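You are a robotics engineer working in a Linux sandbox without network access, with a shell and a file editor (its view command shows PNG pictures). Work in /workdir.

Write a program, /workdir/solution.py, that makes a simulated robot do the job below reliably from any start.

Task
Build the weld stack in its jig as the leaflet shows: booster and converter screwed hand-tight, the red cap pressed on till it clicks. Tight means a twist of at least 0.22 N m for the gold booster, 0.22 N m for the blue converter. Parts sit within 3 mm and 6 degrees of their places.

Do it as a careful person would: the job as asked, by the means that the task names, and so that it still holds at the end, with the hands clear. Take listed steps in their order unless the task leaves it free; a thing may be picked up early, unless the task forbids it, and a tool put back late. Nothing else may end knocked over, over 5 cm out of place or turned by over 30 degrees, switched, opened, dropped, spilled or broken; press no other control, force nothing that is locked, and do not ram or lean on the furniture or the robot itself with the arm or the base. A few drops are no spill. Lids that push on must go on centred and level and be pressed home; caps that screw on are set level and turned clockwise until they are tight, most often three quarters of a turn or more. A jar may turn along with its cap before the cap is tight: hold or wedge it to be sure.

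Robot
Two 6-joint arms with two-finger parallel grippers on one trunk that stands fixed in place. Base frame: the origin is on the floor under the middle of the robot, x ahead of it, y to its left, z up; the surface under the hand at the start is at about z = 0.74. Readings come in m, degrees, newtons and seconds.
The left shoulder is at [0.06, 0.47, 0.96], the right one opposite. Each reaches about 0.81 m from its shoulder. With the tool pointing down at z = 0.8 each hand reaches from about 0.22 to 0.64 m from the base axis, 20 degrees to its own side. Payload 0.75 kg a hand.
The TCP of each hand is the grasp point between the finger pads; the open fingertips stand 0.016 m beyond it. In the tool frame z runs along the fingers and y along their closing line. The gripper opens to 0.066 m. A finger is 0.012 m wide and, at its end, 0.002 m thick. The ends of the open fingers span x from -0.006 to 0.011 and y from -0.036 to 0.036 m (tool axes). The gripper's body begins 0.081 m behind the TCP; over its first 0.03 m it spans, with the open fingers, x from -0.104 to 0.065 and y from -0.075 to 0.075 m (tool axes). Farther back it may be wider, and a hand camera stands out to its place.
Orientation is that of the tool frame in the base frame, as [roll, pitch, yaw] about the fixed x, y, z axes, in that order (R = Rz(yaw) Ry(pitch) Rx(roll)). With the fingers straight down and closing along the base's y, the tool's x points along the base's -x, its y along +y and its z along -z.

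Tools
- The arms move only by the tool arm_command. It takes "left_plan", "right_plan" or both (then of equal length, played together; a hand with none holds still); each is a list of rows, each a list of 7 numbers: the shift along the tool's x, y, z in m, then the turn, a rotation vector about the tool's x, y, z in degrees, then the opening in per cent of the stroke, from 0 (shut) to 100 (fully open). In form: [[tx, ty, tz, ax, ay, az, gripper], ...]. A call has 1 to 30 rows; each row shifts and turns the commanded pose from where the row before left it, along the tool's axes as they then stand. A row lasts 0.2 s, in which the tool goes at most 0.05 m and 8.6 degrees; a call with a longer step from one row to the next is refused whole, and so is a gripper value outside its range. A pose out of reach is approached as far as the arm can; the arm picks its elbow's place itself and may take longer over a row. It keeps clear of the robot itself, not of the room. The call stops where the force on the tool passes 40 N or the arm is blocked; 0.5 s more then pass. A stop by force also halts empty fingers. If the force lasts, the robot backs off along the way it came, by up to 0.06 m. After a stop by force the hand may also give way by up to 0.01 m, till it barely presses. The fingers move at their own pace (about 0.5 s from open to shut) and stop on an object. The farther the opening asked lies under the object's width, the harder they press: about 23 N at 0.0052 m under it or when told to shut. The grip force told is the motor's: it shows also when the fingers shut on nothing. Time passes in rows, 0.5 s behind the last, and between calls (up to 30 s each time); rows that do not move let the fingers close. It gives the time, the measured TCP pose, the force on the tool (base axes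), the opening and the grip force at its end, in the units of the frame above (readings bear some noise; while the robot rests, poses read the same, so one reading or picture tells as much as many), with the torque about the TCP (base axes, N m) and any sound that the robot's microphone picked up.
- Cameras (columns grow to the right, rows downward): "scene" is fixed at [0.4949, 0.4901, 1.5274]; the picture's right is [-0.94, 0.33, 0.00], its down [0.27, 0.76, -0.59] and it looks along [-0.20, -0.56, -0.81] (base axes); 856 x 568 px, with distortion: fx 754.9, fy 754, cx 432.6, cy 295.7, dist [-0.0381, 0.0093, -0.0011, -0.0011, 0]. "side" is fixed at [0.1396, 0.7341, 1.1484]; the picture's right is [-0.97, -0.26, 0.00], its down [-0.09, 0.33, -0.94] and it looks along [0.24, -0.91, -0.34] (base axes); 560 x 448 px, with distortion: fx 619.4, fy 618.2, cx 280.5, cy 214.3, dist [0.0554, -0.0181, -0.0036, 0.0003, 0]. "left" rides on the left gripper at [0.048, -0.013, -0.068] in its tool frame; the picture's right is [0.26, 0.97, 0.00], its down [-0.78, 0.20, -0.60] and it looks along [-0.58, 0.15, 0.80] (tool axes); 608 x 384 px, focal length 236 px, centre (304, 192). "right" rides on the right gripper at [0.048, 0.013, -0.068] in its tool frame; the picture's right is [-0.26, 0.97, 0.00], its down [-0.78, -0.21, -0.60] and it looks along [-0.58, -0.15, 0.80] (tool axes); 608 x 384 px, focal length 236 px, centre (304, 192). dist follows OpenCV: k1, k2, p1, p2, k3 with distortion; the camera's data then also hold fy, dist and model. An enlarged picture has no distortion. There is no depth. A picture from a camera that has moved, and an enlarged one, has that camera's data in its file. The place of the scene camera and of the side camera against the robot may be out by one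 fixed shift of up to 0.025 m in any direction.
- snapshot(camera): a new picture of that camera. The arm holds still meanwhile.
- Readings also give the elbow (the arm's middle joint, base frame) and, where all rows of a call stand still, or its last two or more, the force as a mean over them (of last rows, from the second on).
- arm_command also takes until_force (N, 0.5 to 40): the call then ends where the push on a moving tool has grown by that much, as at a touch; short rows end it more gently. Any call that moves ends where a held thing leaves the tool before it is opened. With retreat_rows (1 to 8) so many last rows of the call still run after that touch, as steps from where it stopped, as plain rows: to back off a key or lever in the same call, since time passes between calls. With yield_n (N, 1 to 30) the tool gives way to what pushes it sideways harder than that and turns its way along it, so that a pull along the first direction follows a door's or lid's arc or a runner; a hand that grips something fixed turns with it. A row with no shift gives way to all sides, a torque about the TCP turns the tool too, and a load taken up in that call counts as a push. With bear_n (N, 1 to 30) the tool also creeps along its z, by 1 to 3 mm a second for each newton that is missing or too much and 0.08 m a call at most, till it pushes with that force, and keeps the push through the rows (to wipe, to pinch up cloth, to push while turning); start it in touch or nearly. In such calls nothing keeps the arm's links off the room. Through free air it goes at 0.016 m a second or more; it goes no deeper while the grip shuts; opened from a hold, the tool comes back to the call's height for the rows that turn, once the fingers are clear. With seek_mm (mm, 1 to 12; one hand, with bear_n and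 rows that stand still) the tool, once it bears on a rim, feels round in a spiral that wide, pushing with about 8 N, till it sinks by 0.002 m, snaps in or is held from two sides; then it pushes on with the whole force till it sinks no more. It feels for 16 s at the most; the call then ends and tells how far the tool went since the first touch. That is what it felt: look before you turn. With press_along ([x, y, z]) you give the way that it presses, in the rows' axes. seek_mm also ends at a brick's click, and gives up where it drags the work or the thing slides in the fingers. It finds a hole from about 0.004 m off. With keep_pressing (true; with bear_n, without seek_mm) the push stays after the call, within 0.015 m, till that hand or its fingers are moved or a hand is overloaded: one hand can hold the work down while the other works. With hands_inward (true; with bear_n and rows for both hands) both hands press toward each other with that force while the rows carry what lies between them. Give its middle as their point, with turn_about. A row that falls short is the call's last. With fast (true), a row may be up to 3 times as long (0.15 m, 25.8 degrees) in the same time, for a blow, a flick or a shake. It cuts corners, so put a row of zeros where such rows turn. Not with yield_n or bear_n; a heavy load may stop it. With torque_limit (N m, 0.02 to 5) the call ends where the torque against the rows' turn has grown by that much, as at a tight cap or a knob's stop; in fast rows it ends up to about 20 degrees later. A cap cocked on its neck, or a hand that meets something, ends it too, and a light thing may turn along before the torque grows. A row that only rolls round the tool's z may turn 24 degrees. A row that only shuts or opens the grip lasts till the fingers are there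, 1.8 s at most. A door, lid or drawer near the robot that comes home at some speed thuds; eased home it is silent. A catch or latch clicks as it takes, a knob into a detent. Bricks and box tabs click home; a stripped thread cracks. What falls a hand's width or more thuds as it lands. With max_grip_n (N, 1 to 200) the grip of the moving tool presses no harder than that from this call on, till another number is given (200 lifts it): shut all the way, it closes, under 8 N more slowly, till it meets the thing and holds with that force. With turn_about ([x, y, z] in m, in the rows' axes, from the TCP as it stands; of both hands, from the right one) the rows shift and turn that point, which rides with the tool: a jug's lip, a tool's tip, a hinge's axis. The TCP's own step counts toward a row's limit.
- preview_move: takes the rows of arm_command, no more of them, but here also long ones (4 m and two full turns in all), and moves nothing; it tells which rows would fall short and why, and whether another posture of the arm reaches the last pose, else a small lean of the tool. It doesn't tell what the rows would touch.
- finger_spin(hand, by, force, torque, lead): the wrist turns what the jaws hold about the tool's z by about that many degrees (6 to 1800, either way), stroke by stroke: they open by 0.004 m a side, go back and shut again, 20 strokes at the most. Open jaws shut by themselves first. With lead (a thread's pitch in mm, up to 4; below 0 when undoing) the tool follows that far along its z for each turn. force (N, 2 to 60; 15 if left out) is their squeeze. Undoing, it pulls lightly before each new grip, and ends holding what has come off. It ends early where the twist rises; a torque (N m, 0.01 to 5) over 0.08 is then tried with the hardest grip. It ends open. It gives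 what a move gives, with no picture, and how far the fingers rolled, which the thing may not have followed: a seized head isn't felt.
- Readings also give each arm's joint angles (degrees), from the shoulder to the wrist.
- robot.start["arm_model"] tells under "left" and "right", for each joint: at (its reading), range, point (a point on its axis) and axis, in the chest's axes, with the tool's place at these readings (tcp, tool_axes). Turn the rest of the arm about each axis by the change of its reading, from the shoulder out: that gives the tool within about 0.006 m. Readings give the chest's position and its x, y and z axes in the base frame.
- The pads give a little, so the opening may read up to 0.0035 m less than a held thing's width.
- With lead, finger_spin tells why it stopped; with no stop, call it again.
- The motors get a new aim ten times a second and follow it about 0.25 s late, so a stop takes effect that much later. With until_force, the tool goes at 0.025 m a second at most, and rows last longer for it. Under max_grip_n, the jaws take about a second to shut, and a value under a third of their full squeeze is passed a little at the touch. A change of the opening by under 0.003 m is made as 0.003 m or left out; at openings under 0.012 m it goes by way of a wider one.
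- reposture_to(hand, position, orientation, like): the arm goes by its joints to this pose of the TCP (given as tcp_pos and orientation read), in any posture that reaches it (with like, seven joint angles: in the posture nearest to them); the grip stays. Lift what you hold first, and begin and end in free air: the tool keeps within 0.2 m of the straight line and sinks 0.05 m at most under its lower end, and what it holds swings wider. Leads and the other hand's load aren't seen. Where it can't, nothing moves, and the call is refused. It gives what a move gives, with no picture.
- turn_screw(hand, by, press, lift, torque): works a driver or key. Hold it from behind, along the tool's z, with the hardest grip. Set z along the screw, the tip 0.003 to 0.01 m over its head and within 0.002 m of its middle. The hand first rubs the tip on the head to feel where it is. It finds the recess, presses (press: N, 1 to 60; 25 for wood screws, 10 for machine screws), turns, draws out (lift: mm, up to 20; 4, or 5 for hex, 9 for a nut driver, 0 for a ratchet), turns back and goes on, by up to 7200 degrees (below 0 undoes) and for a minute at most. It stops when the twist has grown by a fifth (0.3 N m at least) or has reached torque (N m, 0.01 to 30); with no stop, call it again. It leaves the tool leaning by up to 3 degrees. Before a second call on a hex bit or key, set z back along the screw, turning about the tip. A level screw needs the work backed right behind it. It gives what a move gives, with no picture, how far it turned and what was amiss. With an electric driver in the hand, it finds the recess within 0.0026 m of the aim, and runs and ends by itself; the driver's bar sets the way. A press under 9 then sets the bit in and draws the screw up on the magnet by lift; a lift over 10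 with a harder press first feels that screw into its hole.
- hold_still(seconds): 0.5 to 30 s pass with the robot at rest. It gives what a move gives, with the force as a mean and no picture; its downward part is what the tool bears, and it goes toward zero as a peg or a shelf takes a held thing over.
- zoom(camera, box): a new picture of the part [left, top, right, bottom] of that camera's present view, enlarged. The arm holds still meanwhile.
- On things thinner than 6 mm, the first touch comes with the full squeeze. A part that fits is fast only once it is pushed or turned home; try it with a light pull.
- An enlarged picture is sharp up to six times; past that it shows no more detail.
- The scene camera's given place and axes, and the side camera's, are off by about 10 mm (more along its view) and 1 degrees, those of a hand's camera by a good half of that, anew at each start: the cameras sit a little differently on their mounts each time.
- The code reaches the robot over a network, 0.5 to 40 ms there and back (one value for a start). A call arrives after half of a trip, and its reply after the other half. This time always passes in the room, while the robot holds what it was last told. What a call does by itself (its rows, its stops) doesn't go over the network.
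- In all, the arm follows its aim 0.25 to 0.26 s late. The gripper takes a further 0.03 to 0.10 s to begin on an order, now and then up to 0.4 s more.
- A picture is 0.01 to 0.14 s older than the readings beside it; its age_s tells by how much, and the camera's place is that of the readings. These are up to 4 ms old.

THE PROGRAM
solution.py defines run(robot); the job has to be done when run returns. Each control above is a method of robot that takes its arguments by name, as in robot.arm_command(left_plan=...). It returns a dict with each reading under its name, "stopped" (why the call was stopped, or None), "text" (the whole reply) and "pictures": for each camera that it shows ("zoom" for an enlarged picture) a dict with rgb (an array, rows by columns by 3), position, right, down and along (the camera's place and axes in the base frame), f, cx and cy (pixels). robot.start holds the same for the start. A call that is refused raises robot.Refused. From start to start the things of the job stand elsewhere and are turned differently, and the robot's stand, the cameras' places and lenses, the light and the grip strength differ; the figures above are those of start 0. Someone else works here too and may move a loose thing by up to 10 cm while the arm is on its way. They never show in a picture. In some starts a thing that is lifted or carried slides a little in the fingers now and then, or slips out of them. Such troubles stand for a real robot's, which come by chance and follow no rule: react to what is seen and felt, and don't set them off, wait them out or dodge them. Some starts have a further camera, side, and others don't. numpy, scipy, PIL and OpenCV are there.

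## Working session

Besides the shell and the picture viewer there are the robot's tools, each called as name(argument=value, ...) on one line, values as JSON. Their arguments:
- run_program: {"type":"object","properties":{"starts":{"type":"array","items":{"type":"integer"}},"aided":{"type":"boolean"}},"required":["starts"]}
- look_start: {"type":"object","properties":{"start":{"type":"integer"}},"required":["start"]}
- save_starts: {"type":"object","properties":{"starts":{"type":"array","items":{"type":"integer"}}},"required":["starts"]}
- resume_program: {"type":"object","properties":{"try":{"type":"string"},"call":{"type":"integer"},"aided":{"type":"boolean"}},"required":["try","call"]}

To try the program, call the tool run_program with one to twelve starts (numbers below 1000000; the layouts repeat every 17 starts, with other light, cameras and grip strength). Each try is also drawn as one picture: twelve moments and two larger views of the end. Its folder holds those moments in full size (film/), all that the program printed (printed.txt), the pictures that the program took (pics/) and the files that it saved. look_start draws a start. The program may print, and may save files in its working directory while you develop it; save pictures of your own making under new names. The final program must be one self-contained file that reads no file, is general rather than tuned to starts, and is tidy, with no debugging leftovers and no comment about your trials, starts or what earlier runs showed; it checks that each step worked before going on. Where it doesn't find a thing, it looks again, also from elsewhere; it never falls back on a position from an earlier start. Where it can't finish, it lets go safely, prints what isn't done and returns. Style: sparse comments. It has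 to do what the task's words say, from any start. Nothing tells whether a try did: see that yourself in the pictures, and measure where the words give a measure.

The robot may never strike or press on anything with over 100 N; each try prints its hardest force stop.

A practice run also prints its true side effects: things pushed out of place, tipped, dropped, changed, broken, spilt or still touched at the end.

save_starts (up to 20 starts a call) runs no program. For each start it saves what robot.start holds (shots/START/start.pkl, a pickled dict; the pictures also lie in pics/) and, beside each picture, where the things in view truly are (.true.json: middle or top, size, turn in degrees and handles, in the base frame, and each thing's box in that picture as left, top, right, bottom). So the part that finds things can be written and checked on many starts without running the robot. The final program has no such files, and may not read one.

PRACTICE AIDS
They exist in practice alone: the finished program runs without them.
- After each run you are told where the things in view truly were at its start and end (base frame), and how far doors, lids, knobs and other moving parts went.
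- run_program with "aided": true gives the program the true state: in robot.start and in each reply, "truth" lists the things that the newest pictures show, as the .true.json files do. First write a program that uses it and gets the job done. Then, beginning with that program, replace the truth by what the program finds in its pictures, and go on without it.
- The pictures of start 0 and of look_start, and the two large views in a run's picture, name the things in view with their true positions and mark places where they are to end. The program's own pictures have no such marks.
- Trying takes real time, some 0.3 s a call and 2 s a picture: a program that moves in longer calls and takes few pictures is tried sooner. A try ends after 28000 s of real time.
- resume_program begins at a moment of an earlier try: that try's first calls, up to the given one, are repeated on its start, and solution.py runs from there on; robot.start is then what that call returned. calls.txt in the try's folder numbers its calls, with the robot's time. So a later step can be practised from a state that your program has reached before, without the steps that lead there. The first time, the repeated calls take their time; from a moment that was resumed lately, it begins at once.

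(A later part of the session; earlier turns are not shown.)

View /tmp/mont.png

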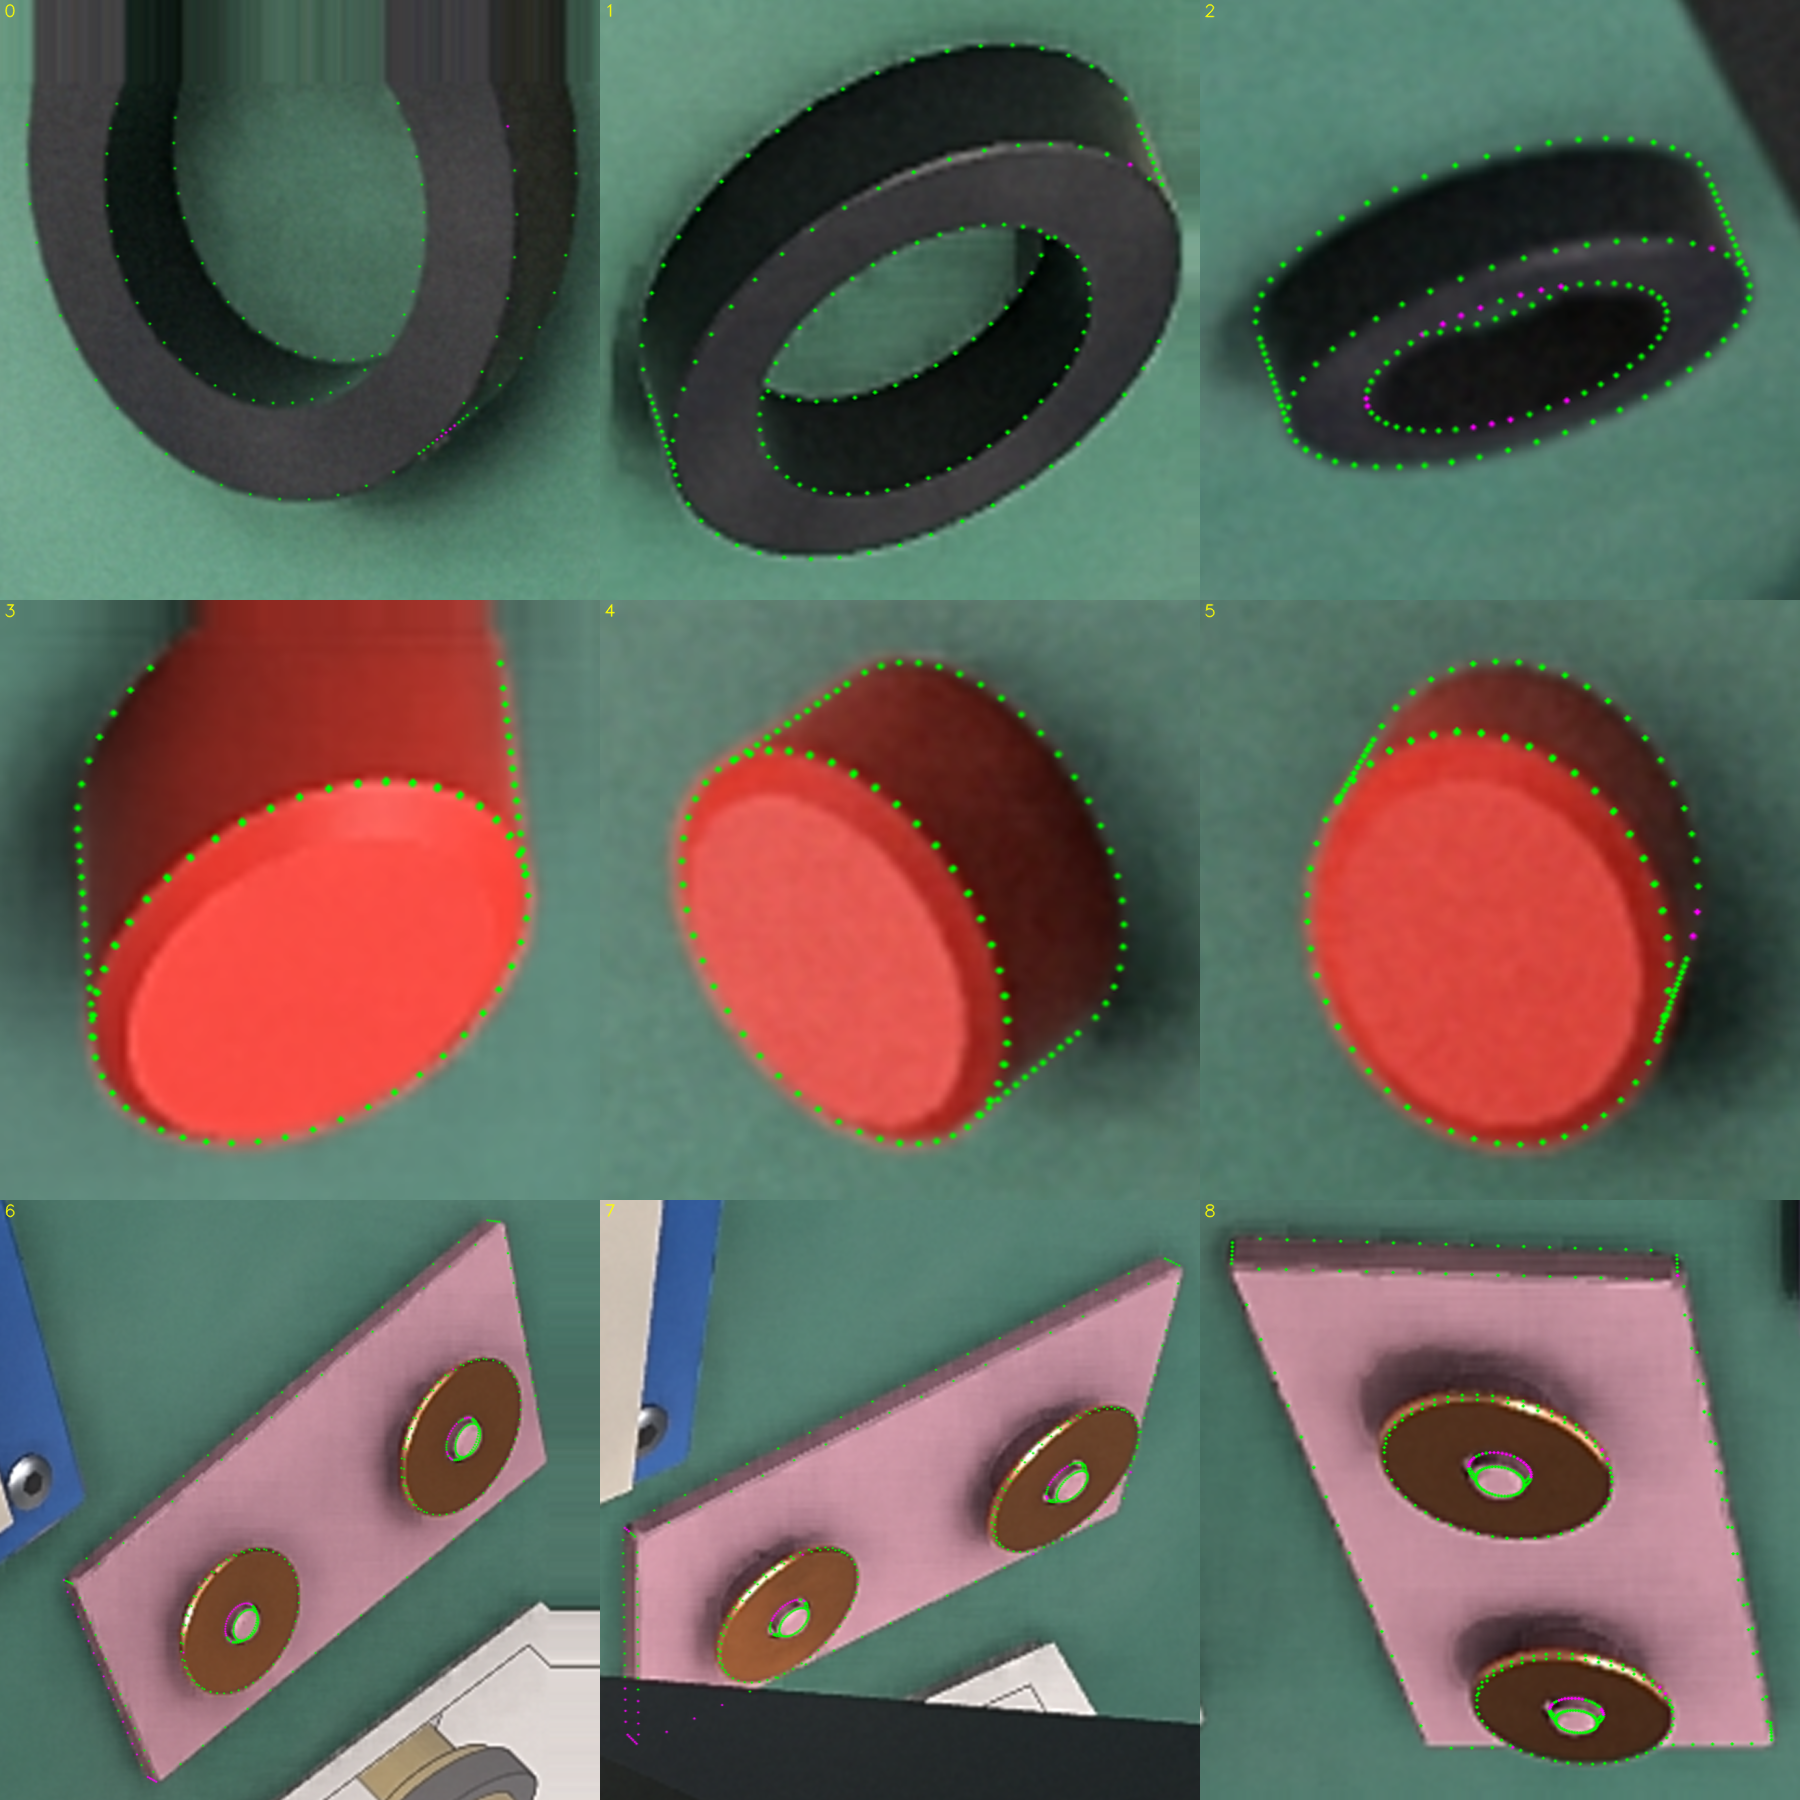

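```bash
cd /workdir; ls dev runs; wc -l dev/*.py; cat dev/kin.py; cat dev/vis.py
```

```text
dev:
__pycache__
ana1.py
ana2.py
exp1.py
exp2.py
exp3.py
kin.py
models.py
mont.py
shape.py
vis.py

runs:
002_start0
003_start0
004_start0
005_start0
005_start14
006_start0
006_start17
006_start7
006_start8
   23 dev/ana1.py
   37 dev/ana2.py
   46 dev/exp1.py
   20 dev/exp2.py
   43 dev/exp3.py
   49 dev/kin.py
   34 dev/models.py
   13 dev/mont.py
   61 dev/shape.py
  175 dev/vis.py
  501 total
import numpy as np
from scipy.spatial.transform import Rotation as Ro
np.set_printoptions(precision=4,suppress=True,linewidth=200)
def rot(v): return Ro.from_rotvec(v).as_matrix()
def rv(R): return Ro.from_matrix(R).as_rotvec()
def Rof(o): return Ro.from_euler('xyz',o,degrees=True).as_matrix()
def pose(R,p):
    T=np.eye(4);T[:3,:3]=R;T[:3,3]=p;return T
def inv(T): return pose(T[:3,:3].T,-T[:3,:3].T@T[:3,3])
def Rz(a): c,s=np.cos(a),np.sin(a); return np.array([[c,-s,0],[s,c,0],[0,0,1]])
def Ry(a): c,s=np.cos(a),np.sin(a); return np.array([[c,0,s],[0,1,0],[-s,0,c]])
def Rx(a): c,s=np.cos(a),np.sin(a); return np.array([[1,0,0],[0,c,-s],[0,s,c]])
L1,L2,L3,BEND=np.hypot(.3,.05955),.3,.1997,np.arctan2(.05955,.3)
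class Kin:
    def __init__(s,hand):
        s.sg=1. if hand=='right' else -1.
        s.S=np.array([.06,-.47*s.sg,.96])
    def frames(s,q):
        g=s.sg
        R1=Rz(g*q[0]); R2=R1@Ry(q[1]); E=s.S+R2@np.array([L1*np.sin(BEND),0,L1*np.cos(BEND)])
        R3=R2@Ry(q[2]); W=E+R3[:,2]*L2
        R4=R3@Rz(g*q[3]); R5=R4@Ry(q[4]); R6=R5@Rz(g*q[5])
        P=W+R6[:,2]*L3
        axes=np.array([[0,0,g],R1[:,1],R1[:,1],g*R3[:,2],R4[:,1],g*R5[:,2]])
        pts=np.array([s.S,s.S,E,W,W,W])
        return pose(R6,P),axes,pts
    def fk(s,q): return s.frames(q)[0]
    def jac(s,q):
        T,a,p=s.frames(q); return np.vstack([np.cross(a,T[:3,3]-p).T,a.T])
    def ik(s,T):
        g=s.sg; W=T[:3,3]-T[:3,2]*L3-s.S; d=np.linalg.norm(W)
        c=(d*d-L1*L1-L2*L2)/(2*L1*L2)
        if abs(c)>1: return None
        b=np.arccos(c); q1=g*np.arctan2(W[1],W[0])
        q2=np.arctan2(np.hypot(W[0],W[1]),W[2])-np.arctan2(L2*np.sin(b),L1+L2*c)-BEND; q3=b+BEND
        M=(Rz(g*q1)@Ry(q2+q3)).T@T[:3,:3]
        return np.array([q1,q2,q3,g*np.arctan2(M[1,2],M[0,2]),np.arccos(np.clip(M[2,2],-1,1)),g*np.arctan2(M[2,1],-M[2,0])])
def qof(r,h): return np.radians(np.array(r[h+'_joint angles'])[[0,1,3,4,5,6]])
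def Tof(r,h): return pose(Rof(r[h+'_orientation']),r[h+'_tcp_pos'])
def tool(p,az,tilt,roll=0):
    "tool leaning: fingers point toward azimuth az, tilt from straight down; roll 0 = camera (+x) underneath"
    return pose(Rz(az)@Ry(np.pi-tilt)@Rz(roll),p)
def camT(P): return pose(np.array([P['right'],P['down'],P['along']]).T,P['position'])
def mount(h):
    g=1 if h=='right' else -1
    R=np.array([[-.2558*g,.9667,0],[-.7756,-.2052*g,-.597],[-.5771,-.1527*g,.8023]]).T
    return pose(Ro.from_matrix(R).as_matrix(),[.0475,.0126*g,-.0677])
def euler(T): return Ro.from_matrix(T[:3,:3]).as_euler('xyz',degrees=True).tolist()
def like(q): d=np.degrees(q).tolist(); return d[:2]+[0.]+d[2:]
import numpy as np, cv2
from kin import *
def expm(x): return pose(rot(x[3:]),x[:3])
def logm(T): return np.r_[T[:3,3],rv(T[:3,:3])]
def app(T,P): return P@T[:3,:3].T+T[:3,3]
def unit(v): return v/np.linalg.norm(v,axis=-1,keepdims=True)

class Lathe:
    "profile (r,z) in mm, counter-clockwise: from the bottom outwards and up"
    def __init__(s,prof,at=(0,0),skip=()):
        s.p=np.array(prof,float)/1000; s.at=np.r_[at,0]/1000; s.skip=skip
        d=np.roll(s.p,-1,0)-s.p; s.n=unit(np.c_[d[:,1],-d[:,0]])
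    def edges(s,eye,n=48):
        eye=eye-s.at; P=[];T=[];I=[]
        a=np.arange(n)*2*np.pi/n; c=np.c_[np.cos(a),np.sin(a),0*a]; t=np.c_[-c[:,1],c[:,0],0*a]; Z=np.array([0,0,1.])
        rho,phi=np.hypot(*eye[:2]),np.arctan2(eye[1],eye[0]); u=np.linspace(.08,.92,n//4)[:,None]
        for i,(r,z) in enumerate(s.p):
            if r>0 and i not in s.skip:
                X=c*r+Z*z; f=[((c*m[0]+Z*m[1])*(eye-X)).sum(1)>0 for m in(s.n[i-1],s.n[i])]
                P.append(X);T.append(t);I.append(f[0]|f[1])
            r2,z2=s.p[(i+1)%len(s.p)]; m=s.n[i]
            if m[0]>.9 and abs(z2-z)>.003:
                k=(m[0]*r-m[1]*(eye[2]-z))/(m[0]*rho+1e-12)
                for g in(1,-1):
                    b=phi+g*np.arccos(np.clip(k,-1,1)); e=np.array([np.cos(b),np.sin(b),0])
                    A,B=e*r+Z*z,e*r2+Z*z2
                    P.append(A+u*(B-A));T.append(np.tile(unit(B-A),(len(u),1)));I.append(np.full(len(u),abs(k)<1))
        return np.vstack(P)+s.at,np.vstack(T),np.hstack(I)
    def inside(s,X):
        r=np.hypot(X[...,0]-s.at[0],X[...,1]-s.at[1]);z=X[...,2]; o=np.zeros(r.shape,bool)
        for (r1,z1),(r2,z2) in zip(s.p,np.roll(s.p,-1,0)):
            if z1!=z2: o^=((z1>z)!=(z2>z))&(r<r1+(z-z1)*(r2-r1)/(z2-z1))
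        return o
class Block:
    "rectangular sections (half x, half y, z) in mm, counter-clockwise like a lathe profile"
    def __init__(s,prof,skip=()):
        s.p=np.array(prof,float)/1000; s.skip=skip
        d=np.roll(s.p,-1,0)-s.p; s.n=[unit(np.c_[d[:,2],-d[:,k]]+1e-15) for k in(0,1)]
    def edges(s,eye,n=48):
        P=[];T=[];I=[]; E=np.eye(3); u=np.linspace(-.88,.88,n//3)[:,None]; w=np.linspace(.15,.85,n//8)[:,None]
        def nrm(i,k,g): return E[k]*g*s.n[k][i][0]+E[2]*s.n[k][i][1]
        for i,p in enumerate(s.p):
            if p[0]==0: continue
            for k in(0,1):
                for g in(1,-1):
                    if i in s.skip: continue
                    X=E[k]*g*p[k]+E[2]*p[2]+u*E[1-k]*p[1-k]
                    P.append(X);T.append(np.tile(E[1-k],(len(u),1)));I.append(((eye-X)@nrm(i-1,k,g)>0)|((eye-X)@nrm(i,k,g)>0))
            p2=s.p[(i+1)%len(s.p)]
            if p2[0]>0 and abs(p2[2]-p[2])>.004:
                for g in((1,1,1),(1,-1,1),(-1,1,1),(-1,-1,1)):
                    X=(p+w*(p2-p))*g
                    P.append(X);T.append(np.tile(unit((p2-p)*g),(len(w),1)));I.append(((eye-X)@nrm(i,0,g[0])>0)|((eye-X)@nrm(i,1,g[1])>0))
        return np.vstack(P),np.vstack(T),np.hstack(I)
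    def inside(s,X):
        x,y,z=abs(X[...,0]),abs(X[...,1]),X[...,2]; o=np.zeros(z.shape,bool)
        for a,b in zip(s.p,np.roll(s.p,-1,0)):
            if a[2]!=b[2]:
                t=(z-a[2])/(b[2]-a[2]); o^=((a[2]>z)!=(b[2]>z))&(x<a[0]+t*(b[0]-a[0]))&(y<a[1]+t*(b[1]-a[1]))
        return o
def edges(model,eye,n=48):
    e=[m.edges(eye,n) for m in model]
    return [np.concatenate([x[k] for x in e]) for k in range(3)]
STEPS=np.r_[np.arange(.0012,.02,.0012),np.arange(.02,.16,.003)]
def hidden(P,eye,solids):
    "solids: (model, transform from P's frame into the model's)"
    d=eye-P; L=np.linalg.norm(d,axis=1); d=d/L[:,None]
    X=(P+d*0)[:,None]+d[:,None]*STEPS[None,:,None]; h=np.zeros(len(P),bool)
    for model,T in solids:
        Y=X if T is None else app(T,X)
        for m in model: h|=(m.inside(Y)&(STEPS<L[:,None])).any(1)
    return h
class View:
    def __init__(s,P):
        s.rgb=P['rgb']; s.f,s.c=P['f'],np.array([P['cx'],P['cy']])-.5; s.T=camT(P)
        s.im=cv2.GaussianBlur(s.rgb.astype(np.float32),(0,0),.8); s.size=np.array(s.rgb.shape[1::-1]); s.mask=None
    def px(s,X): return X[...,:2]/np.maximum(X[...,2:],1e-4)*s.f+s.c
    def ray(s,uv): uv=(np.asarray(uv,float)-s.c)/s.f; return np.concatenate([uv,np.ones(uv.shape[:-1]+(1,))],-1)
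    def sample(s,uv): return cv2.remap(s.im,uv[...,0].astype(np.float32),uv[...,1].astype(np.float32),cv2.INTER_LINEAR,borderMode=cv2.BORDER_REPLICATE)
def peaks(v,uv,nn,reach,keep=4):
    t=np.c_[-nn[:,1],nn[:,0]]; R=int(np.ceil(reach))+2; o=np.arange(-R,R+1.)
    line=uv[:,None]+nn[:,None]*o[None,:,None]
    prof=np.mean([v.sample(line+t[:,None]*k) for k in(-2.5,0,2.5)],0)
    g=np.linalg.norm(prof[:,2:]-prof[:,:-2],axis=2)/2
    a,b,c=g[:,:-2],g[:,1:-1],g[:,2:]
    mag=np.where((b>=a)&(b>c),b,0); off=o[2:-2]+.5*(a-c)/np.minimum(a-2*b+c,-1e-6)
    if v.mask is not None:
        L=np.clip(np.round(line[:,2:-2]).astype(int),0,v.size-1); mag[v.mask[L[...,1],L[...,0]]]=0
    i=np.argsort(-mag,1)[:,:keep]
    return np.take_along_axis(off,i,1),np.take_along_axis(mag,i,1)
def match(v,model,T,reach,others=(),n=48):
    "edge samples of the model at T (object -> camera) and the picture's edges near them"
    eye=inv(T)[:3,3]; P,D,ok=edges(model,eye,n); X=app(T,P); uv=v.px(X)
    ok&=(X[:,2]>.01)&(uv>4).all(1)&(uv<v.size-5).all(1)
    if v.mask is not None:
        L=np.clip(np.round(uv).astype(int),0,v.size-1); ok&=~v.mask[L[:,1],L[:,0]]
    i=np.flatnonzero(ok)
    i=i[~hidden(P[i],eye,[(model,None)]+[(m,inv(To)@T) for m,To in others])]
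    t=v.px(X[i]+D[i]@T[:3,:3].T*1e-4)-uv[i]; t=t/(np.linalg.norm(t,axis=1,keepdims=True)+1e-9); nn=np.c_[t[:,1],-t[:,0]]
    if len(i)==0: return dict(i=i,P=P[i],uv=uv[i],nn=nn,off=np.zeros((0,4)),mag=np.zeros((0,4)),eye=eye)
    off,mag=peaks(v,uv[i],nn,reach)
    return dict(i=i,P=P[i],uv=uv[i],nn=nn,off=off,mag=mag,eye=eye)
def weigh(m,d,sig,m0=4.):
    r=m['off']-d[:,None]; w=m['mag']**2/(m['mag']**2+m0**2)*np.exp(-.5*np.minimum((r/sig)**2,80))
    tot=w.sum(1); return (w*r).sum(1)/(tot+1e-12),tot/(tot+.15)
def jacobian(v,m,T):
    X=app(T,m['P']); nn=m['nn']; z=X[:,2:]
    g=np.c_[nn,-(nn*X[:,:2]).sum(1,keepdims=True)/z]*v.f/z@T[:3,:3]
    return ((v.px(X)-m['uv'])*nn).sum(1),np.c_[g,np.cross(m['P'],g)]
def fit(v,model,T0,cov,reach,others=(),start=None,floor=.7,n=48):
    "pose T0*expm(x), x ~ N(0,cov); returns pose, information, share of edges found"
    L=np.linalg.inv(cov); T=T0 if start is None else start; sig=reach/2
    while True:
        m=match(v,model,T,max(2.5*sig,3),others,n)
        if len(m['i'])<8: return T,np.zeros((6,6)),0.,m
        for _ in range(6):
            d,J=jacobian(v,m,T); r,w=weigh(m,d,sig); W=w/(2*sig)**2
            H=J.T@(J*W[:,None]); T=T@expm(np.linalg.solve(H+L,J.T@(W*r)-L@logm(inv(T0)@T)))
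        if sig<=floor: break
        sig=max(sig*.6,floor)
    d,_=jacobian(v,m,T); r,w=weigh(m,d,sig); m['w']=w; m['r']=r; m['now']=v.px(app(T,m['P']))
    return T,H,w.mean(),m
def draw(v,ms,k=1):
    im=cv2.resize(np.ascontiguousarray(v.rgb[:,:,::-1]),None,fx=k,fy=k,interpolation=cv2.INTER_CUBIC)
    for m in ms:
        for p,w in zip(m.get('now',m['uv']),m.get('w',np.ones(len(m['uv'])))):
            cv2.circle(im,tuple(np.round(((p+.5)*k-.5)*8).astype(int).tolist()),8,(255,0,255) if w<.5 else (0,255,0),-1,cv2.LINE_AA,3)
    return im
def sd(t,r): return np.diag(np.r_[np.broadcast_to(t,3)/1000,np.radians(np.broadcast_to(r,3))]**2)
def shifts(v,model,T,span,others=(),count=3,blur=2.):
    "picture shifts at which the model's edges meet edges of the same direction"
    m=match(v,model,T,1,others)
    if len(m['i'])<8: return m,[]
    g=cv2.GaussianBlur(v.im,(0,0),blur); gx=cv2.Sobel(g,cv2.CV_32F,1,0)/8; gy=cv2.Sobel(g,cv2.CV_32F,0,1)/8
    a,b,c=(gx*gx).sum(2),(gx*gy).sum(2),(gy*gy).sum(2); k=1/(a+c+(6/blur)**2)
    A,B=(a-c)*k,2*b*k
    if v.mask is not None: A[v.mask]=0;B[v.mask]=0
    S=int(span); A=np.pad(A,S);B=np.pad(B,S); sc=np.zeros((2*S+1,2*S+1),np.float32)
    for (x,y),(nx,ny) in zip(np.round(m['uv']).astype(int),m['nn']):
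        sc+=A[y:y+2*S+1,x:x+2*S+1]*np.float32(nx*nx-ny*ny)+B[y:y+2*S+1,x:x+2*S+1]*np.float32(2*nx*ny)
    out=[]
    for _ in range(count):
        y,x=np.unravel_index(sc.argmax(),sc.shape); out.append(np.array([x-S,y-S],float)); cv2.circle(sc,(int(x),int(y)),int(4*blur),-1e9,-1)
    return m,out
def locate(v,model,T0,cov,span,others=(),reach=8,count=3,floor=.7,blur=2.):
    m,sh=shifts(v,model,T0,span,others,count,blur); best=None; L=np.linalg.inv(cov)
    if not sh: return T0,np.zeros((6,6)),0.,m
    for s in sh:
        T=T0
        for _ in range(3):
            d,J=jacobian(v,m,T); T=T@expm(np.linalg.solve(J.T@J/100+L,J.T@(m['nn']@s-d)/100-L@logm(inv(T0)@T)))
        r=fit(v,model,T0,cov,reach,others,T,floor)
        if best is None or r[2]>best[2]: best=r
    return best
def camcov(T,t,r):
    "covariance in the object's frame of a camera that is off by t mm and r degrees"
    Ti=inv(T); R,p=Ti[:3,:3],Ti[:3,3]; A=np.block([[R,np.cross(p,R.T).T],[np.zeros((3,3)),R]])
    return A@sd(t,r)@A.T
def bundle(obs,make,p0,iters=6,reach=(4,3,2,1.5,1,1),prior=1.):
    "obs: [view, T]; refine shape and poses"
    p=np.array(p0,float); n=len(p)
    for sig in reach:
        H=np.eye(n)/prior**2*.01; b=-(p-p0)/prior**2*.01; model=make(p)
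        for o in obs:
            v=o[0]; cov=o[2] if len(o)>2 else sd(20,20); oth=o[3] if len(o)>3 else ()
            T,_,q,m=fit(v,model,o[1],cov,sig*2,oth,floor=sig); o[1]=T
            if q==0: continue
            d,J=jacobian(v,m,T); Js=[]
            for k in range(n):
                pp=p.copy();pp[k]+=.01; P2=edges(make(pp),m['eye'])[0][m['i']]; P1=edges(model,m['eye'])[0][m['i']]
                Js.append(((v.px(app(T,P2))-v.px(app(T,P1)))*m['nn']).sum(1)/.01)
            Js=np.array(Js).T; W=m['w']/(2*sig)**2; A=J.T@(J*W[:,None])+np.linalg.inv(cov); B=J.T@(Js*W[:,None])
            H+=Js.T@(Js*W[:,None])-B.T@np.linalg.solve(A,B); b+=Js.T@(W*m['r'])-B.T@np.linalg.solve(A,J.T@(W*m['r']))
        p=p+np.linalg.solve(H,b)
    return p,np.sqrt(np.diag(np.linalg.inv(H)))
```

```bash
cd /workdir; cat dev/models.py; cat dev/ana2.py; cat dev/exp3.py; cat dev/mont.py
```

```text
from vis import *
from scipy.spatial import ConvexHull
def jig(p=(44.05,28.05,29.6,28.47,13.47,9.7,68,45,33,4.75,1.1)):
    a,b,h,c,d,h1,e,f,sy,sr,sz=p; sx=58
    return [Block([(0,0,.7),(e,f,.7),(e,f,h1-1),(e-1,f-1,h1),(0,0,h1)],skip=(2,3)),Block([(c,d,h1),(a,b,h1),(a,b,h),(c,d,h)])]+[Lathe([(0,h1),(sr,h1+sz),(sr-.5,h1+1+sz),(0,h1+2)],(i*sx,j*sy),skip=(2,)) for i in(1,-1) for j in(1,-1)]
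class Wire:
    def __init__(s,segs): s.segs=np.array(segs,float)/1000
    def edges(s,eye,n=48):
        u=np.linspace(.06,.94,n//2)[:,None]
        P=np.vstack([a+u*(b-a) for a,b in s.segs]); T=np.repeat(unit(s.segs[:,1]-s.segs[:,0]),len(u),0)
        return P,T,np.ones(len(P),bool)
    def inside(s,X): return np.zeros(X.shape[:-1],bool)
FP=np.array([8.7,.05,16.1, -1.65,-.05,15.8, 8.1,1.6,16.3, -12.5,2.9, 14.5,15.2])
def tips(w,p=FP):
    A,B,A2=p[0:3],p[3:6],p[6:9]; C=np.r_[p[9:11],-15];E=np.r_[p[11:13],-15]
    return [Wire([[(v+[0,w/2,0])*[1,g,1] for v in seg] for seg in((A,B),(B,C),(A2,E))]) for g in(1,-1)]
def booster(p):
    rh,r1,z1,rf,z2,r2,z3,rs,z4,c,cs=p
    return [Lathe([(0,10),(rh,10),(rh,0),(r1-c,0),(r1,c),(r1,z1),(rf-c,z1),(rf,z1+c),(rf,z2-c),(rf-c,z2),(r2,z2),(r2,z3-c),(r2-c,z3),(rs,z3),(rs,z4-cs),(rs-cs,z4),(0,z4)],skip=(1,))]
def converter(p):
    rh,r1,z1,r2,z2,rs,z3,c,c2,c3=p
    return [Lathe([(0,10),(rh,10),(rh,0),(r1-c,0),(r1,c),(r1,z1),(r2-c2,z1),(r2,z1+c2),(r2,z2-c3),(r2-c3,z2),(rs,z2),(rs,z3-.5),(rs-.5,z3),(0,z3)],skip=(1,))]
def ring(p):
    ri,ro,h,c=p; return [Lathe([(ri,0),(ro,0),(ro,h),(ri,h)])]
def cap(p):
    r,h,c=p; return [Lathe([(0,0),(r,0),(r,h-c),(r-c,h),(0,h)])]
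def washer(p):
    ri,ro,h=p; return [Lathe([(ri,0),(ro,0),(ro,h),(ri,h)])]
def holder(p):
    a,b,h,d,rp,zp,ro,z0,z1,ri=p
    return [Block([(0,0,0),(a,b,0),(a,b,h),(0,0,h)])]+[m for g in(1,-1) for m in(Lathe([(0,z1),(rp,z1),(rp,zp),(0,zp)],(g*d,0),skip=(1,)),Lathe([(ri,z0),(ro,z0),(ro,z1),(ri,z1)],(g*d,0)))]
def horn(p):
    a,b,h,c,a0,b0,z1,z2,rs,zs,cs=p
    return [Block([(0,0,0),(a0,b0,0),(a0,b0,z1),(a,b,z2),(a,b,h-c),(a-c,b-c,h),(0,0,h)],skip=(2,)),Lathe([(0,h),(rs,h),(rs,zs-cs),(rs-cs,zs),(0,zs)])]
import sys,time; sys.path.insert(0,'/workdir/dev')
from vis import *; import pickle
from exp3 import JIGS
from scipy.optimize import least_squares
out=pickle.load(open('/tmp/cal.pkl','rb'))
def qfine(k,r,h,cam=None):
    q=qof(r,h); T=Tof(r,h)
    for _ in range(2):
        F=k.fk(q); e=np.r_[T[:3,3]-F[:3,3],rv(T[:3,:3]@F[:3,:3].T)]; W=np.r_[[1/1e-4]*3,[1/8e-4]*3]; J=k.jac(q)*W[:,None]
        q=q+np.linalg.solve(J.T@J+np.eye(6)/6e-4**2,J.T@(e*W)+(qof(r,h)-q)/6e-4**2)
    return q
def grav(k,q):
    T,a,p=k.frames(q); E,W=p[2],p[3]
    ms=[(.8,(k.S+E)/2,2),(.7,(E+W)/2,3),(.9,W+T[:3,2]*.075,6)]
    return np.array([sum(m*9.81*np.cross(c-p[j],[0,0,-1.])@a[j] for m,c,n in ms if j<n) for j in range(6)])
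D={}
for (sn,h),rows in out.items():
    k=Kin(h); rows=[r for r in rows if r['q']>.68]
    for r in rows:
        r['qq']=qfine(k,r['read'],h); r['g']=grav(k,r['qq']); r['e']=k.ik(r['cmd'])-r['qq']; r['dir']=np.sign(r['qq']-r['prev']) if r['prev'] is not None else np.zeros(6)
    D[sn,h]=rows
def solve(sn,h,feats,verbose=True):
    k=Kin(h); rows=D[sn,h]; X=mount(h); F=np.array([feats(r) for r in rows]); nf=F.shape[2]
    def res(x,raw=False):
        J=pose(Rz(np.pi/2),[*JIGS[sn%17],.74]); o=[]
        for r,f in zip(rows,F):
            C=expm(x[12:18])@k.fk(r['qq']+x[:6]+f@x[19:])@X@expm(x[6:12]); T=r['T'].copy(); T[:3,3]*=1+x[18]
            E=inv(J)@C@T; e=logm(E); o.append(np.r_[e[:3]*1000,np.degrees(e[3:])*3])
        if raw: return np.array(o)
        return np.r_[np.ravel(o),x[:6]/.1,x[6:9]/.01,x[9:12]/.03,x[12:14]/.01,x[14:17]/[.001,.001,.001],x[17]/.02,x[18]/.02,x[19:]/.1]
    s=least_squares(res,np.zeros(19+nf),loss='soft_l1',f_scale=1); x=s.x; e=res(x,True)
    if verbose: print(sn,h[0],'rms',(1.48*np.median(abs(e),0)/[1,1,1,3,3,3]).round(2),'dq',np.degrees(x[:6]).round(1),'X',(x[6:9]*1000).round(1),np.degrees(x[9:12]).round(1),'B',(x[12:15]*1000).round(1),'sc %.3f'%x[18],'f',np.degrees(x[19:]).round(2))
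    return x,e
if __name__=='__main__':
  for name,f in dict(none=lambda r:np.zeros((6,0)),grav=lambda r:np.diag(r['g'])[:,1:5],gravsign=lambda r:np.c_[np.diag(r['g'])[:,1:5],np.diag(r['dir'])]).items():
    print(name)
    for sn,h in D: solve(sn,h,f)
from kin import *; import pickle,os
JIGS={0:(.465,-.012),8:(.462,-.162),4:(.515,.038),7:(.415,-.012)}
def run(robot,hands=('right','left')):
    log=[]; st=robot.start; sn=int(os.getcwd().split('start')[-1])%17
    def put(r,**k):
        r=dict(r); r.pop('arm_model',None); r.update(k); log.append(r); return r
    put(st,kind='start')
    def go(h,T):
        q=Kin(h).ik(T)
        r=robot.reposture_to(hand=h,position=T[:3,3].tolist(),orientation=euler(T),like=like(q))
        return put(r,kind='go',hand=h,cmd=T)
    def park(h): g=Kin(h).sg; go(h,tool([.33,-.45*g,1.02],g*.1,0))
    for h in('left','right'): park(h)
    J=np.array([*JIGS[sn],.765])
    rng=np.random.default_rng(sn)
    for h in hands:
        k=Kin(h); X=mount(h); a0=np.arctan2(*(J-k.S)[1::-1]); poses=[]
        while len(poses)<36:
            R=tool([0,0,0],a0+rng.uniform(-1.5,1.5),np.radians(rng.uniform(-10,50)),rng.uniform(-1.2,1.2) if rng.random()<.4 else 0)
            d=np.array([rng.uniform(-.4,.4),rng.uniform(-.55,-.3),1]);d/=np.linalg.norm(d); dist=rng.uniform(.2,.42)
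            T=R.copy();T[:3,3]=J-(R@X@np.r_[d*dist,1])[:3]; q=k.ik(T)
            if q is None or q[2]<.4 or q[4]<.35 or abs(q[3])>1.5 or abs(q[5])>2.6: continue
            cam=(T@X)[:3,3]
            if T[2,3]<.89 or T[2,3]>1.05 or cam[2]<.9 or T[0,3]>.5 or cam[0]>.53 or cam[0]<.2: continue
            poses.append((T,q,d,dist))
        seq=[poses.pop()]
        while poses:
            i=np.argmin([np.abs(p[1]-seq[-1][1]).max() for p in poses]); seq.append(poses.pop(i))
        for T,q,d,dist in seq:
            try: r=go(h,T)
            except robot.Refused as e: print('refused',e); continue
            r2=put(robot.hold_still(seconds=1),kind='hold',hand=h,cmd=T)
            w=min(304,.125/dist*236*1.15+15); hh=w*384/608; u,v=304+236*d[0]/d[2],192+236*d[1]/d[2]
            u=np.clip(u,w,608-w);v=np.clip(v,hh,384-hh)
            put(robot.zoom(camera=h,box=[int(u-w),int(v-hh),int(u+w),int(v+hh)]),kind='zoom',hand=h,read=r2,cmd=T)
        go(h,tool([.3,-.2*k.sg,.9],-k.sg*.3,-.3))
        for g in(100,70,45,20,0):
            r2=robot.arm_command(**{h+'_plan':[[0,0,0,0,0,0,g]]*3})
            put(robot.snapshot(camera=h),kind='fing',hand=h,read=r2); print(g,r2[h+'_opening'],r2[h+'_grasp_force'])
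            put(robot.zoom(camera=h,box=[170,90,440,260]),kind='fingz',hand=h,read=r2)
        robot.arm_command(**{h+'_plan':[[0,0,0,0,0,0,100]]*3})
        park(h)
    pickle.dump(log,open('log.pkl','wb'))
import sys,cv2,numpy as np,os
def mont(files,cols=3,w=608,out='/tmp/mont.png',names=None):
    ims=[]
    for i,f in enumerate(files):
        im=cv2.imread(f) if isinstance(f,str) else f.copy()
        im=cv2.resize(im,(w,int(im.shape[0]*w/im.shape[1])),interpolation=cv2.INTER_AREA if w<im.shape[1] else cv2.INTER_CUBIC)
        t=names[i] if names else (os.path.basename(f) if isinstance(f,str) else str(i))
        cv2.putText(im,t,(4,16),0,.55,(0,255,255),1,cv2.LINE_AA); ims.append(im)
    h=max(i.shape[0] for i in ims)
    ims=[np.pad(i,((0,h-i.shape[0]),(0,0),(0,0))) for i in ims]
    while len(ims)%cols: ims.append(np.zeros_like(ims[0]))
    cv2.imwrite(out,np.vstack([np.hstack(ims[i:i+cols]) for i in range(0,len(ims),cols)]))
if __name__=='__main__': mont(sys.argv[3:],int(sys.argv[1]),int(sys.argv[2]))
```

View /workdir/start0/pics/000_scene.png

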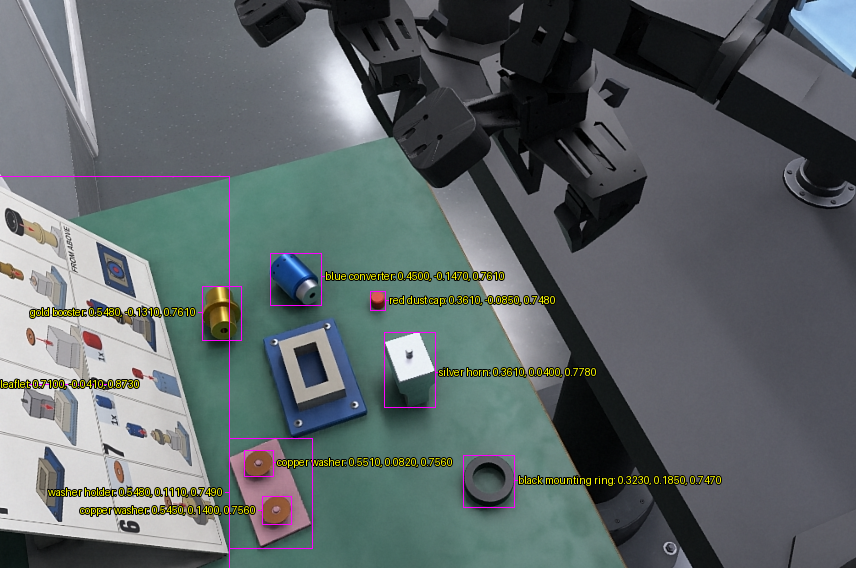

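```bash
cd /workdir; python3 dev/mont.py 2 608 start0/pics/000_right.png start0/pics/000_left.png start0/pics/000_side.png; ls shots/0 shots/0/pics; cat shots/0/pics/000_scene.true.json | head -60; python3 - <<'E'
import json,glob
for s in range(17):
    th={}
    for f in glob.glob(f'/workdir/shots/{s}/pics/*.true.json'):
        d=json.load(open(f))
        d=d if isinstance(d,list) else d.get('things',d)
        for t in d:
            th.setdefault(t['name'],[])
            p=t.get('middle') or t.get('top')
            if p not in [x[0] for x in th[t['name']]]: th[t['name']].append((p,t.get('turn')))
    print(s,{k[:12]:[(round(p[0],2),round(p[1],2),t) for p,t in v] for k,v in th.items()})
E
```

```text
shots/0:
pics
start.pkl

shots/0/pics:
000_left.json
000_left.png
000_left.true.json
000_right.json
000_right.png
000_right.true.json
000_scene.json
000_scene.png
000_scene.true.json
000_side.json
000_side.png
000_side.true.json
{"time_s": 0.0, "things": [{"name": "silver horn", "centre": [0.361, 0.04, 0.778], "size": [0.056, 0.042, 0.077], "yaw": 89.0, "tilt": 0, "foot_top_z": [0.74, 0.817], "box": [384, 332, 435, 407]}, {"name": "copper washer", "centre": [0.545, 0.14, 0.756], "size": [0.03, 0.03, 0.002], "yaw": -84.0, "tilt": 0, "foot_top_z": [0.755, 0.757], "box": [262, 496, 291, 524]}, {"name": "black mounting ring", "centre": [0.323, 0.185, 0.747], "size": [0.054, 0.054, 0.014], "yaw": 24.0, "tilt": 0, "foot_top_z": [0.74, 0.754], "box": [463, 455, 514, 507]}, {"name": "copper washer", "centre": [0.551, 0.082, 0.756], "size": [0.03, 0.03, 0.002], "yaw": -84.0, "tilt": 0, "foot_top_z": [0.755, 0.757], "box": [244, 450, 273, 476]}, {"name": "gold booster", "centre": [0.548, -0.131, 0.761], "size": [0.046, 0.046, 0.077], "yaw": -93.0, "tilt": 101, "foot_top_z": [0.731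, 0.791], "box": [202, 286, 241, 340]}, {"name": "blue converter", "centre": [0.45, -0.147, 0.761], "size": [0.042, 0.042, 0.074], "yaw": 111.0, "tilt": 90, "foot_top_z": [0.74, 0.782], "box": [270, 253, 321, 305]}, {"name": "red dust cap", "centre": [0.361, -0.085, 0.748], "size": [0.018, 0.018, 0.016], "yaw": 89.0, "tilt": 0, "foot_top_z": [0.74, 0.756], "box": [370, 291, 385, 310]}, {"name": "washer holder", "centre": [0.548, 0.111, 0.749], "size": [0.11, 0.056, 0.019], "yaw": -84.0, "tilt": 0, "foot_top_z": [0.74, 0.759], "box": [229, 438, 312, 548]}, {"name": "leaflet", "centre": [0.71, -0.041, 0.873], "size": [0.42, 0.193, 0.265], "yaw": -87.0, "tilt": 0, "foot_top_z": [0.74, 1.005], "box": [-17, 176, 229, 595]}]}Traceback (most recent call last):
  File "<stdin>", line 11, in <module>
TypeError: 'NoneType' object is not subscriptable
```

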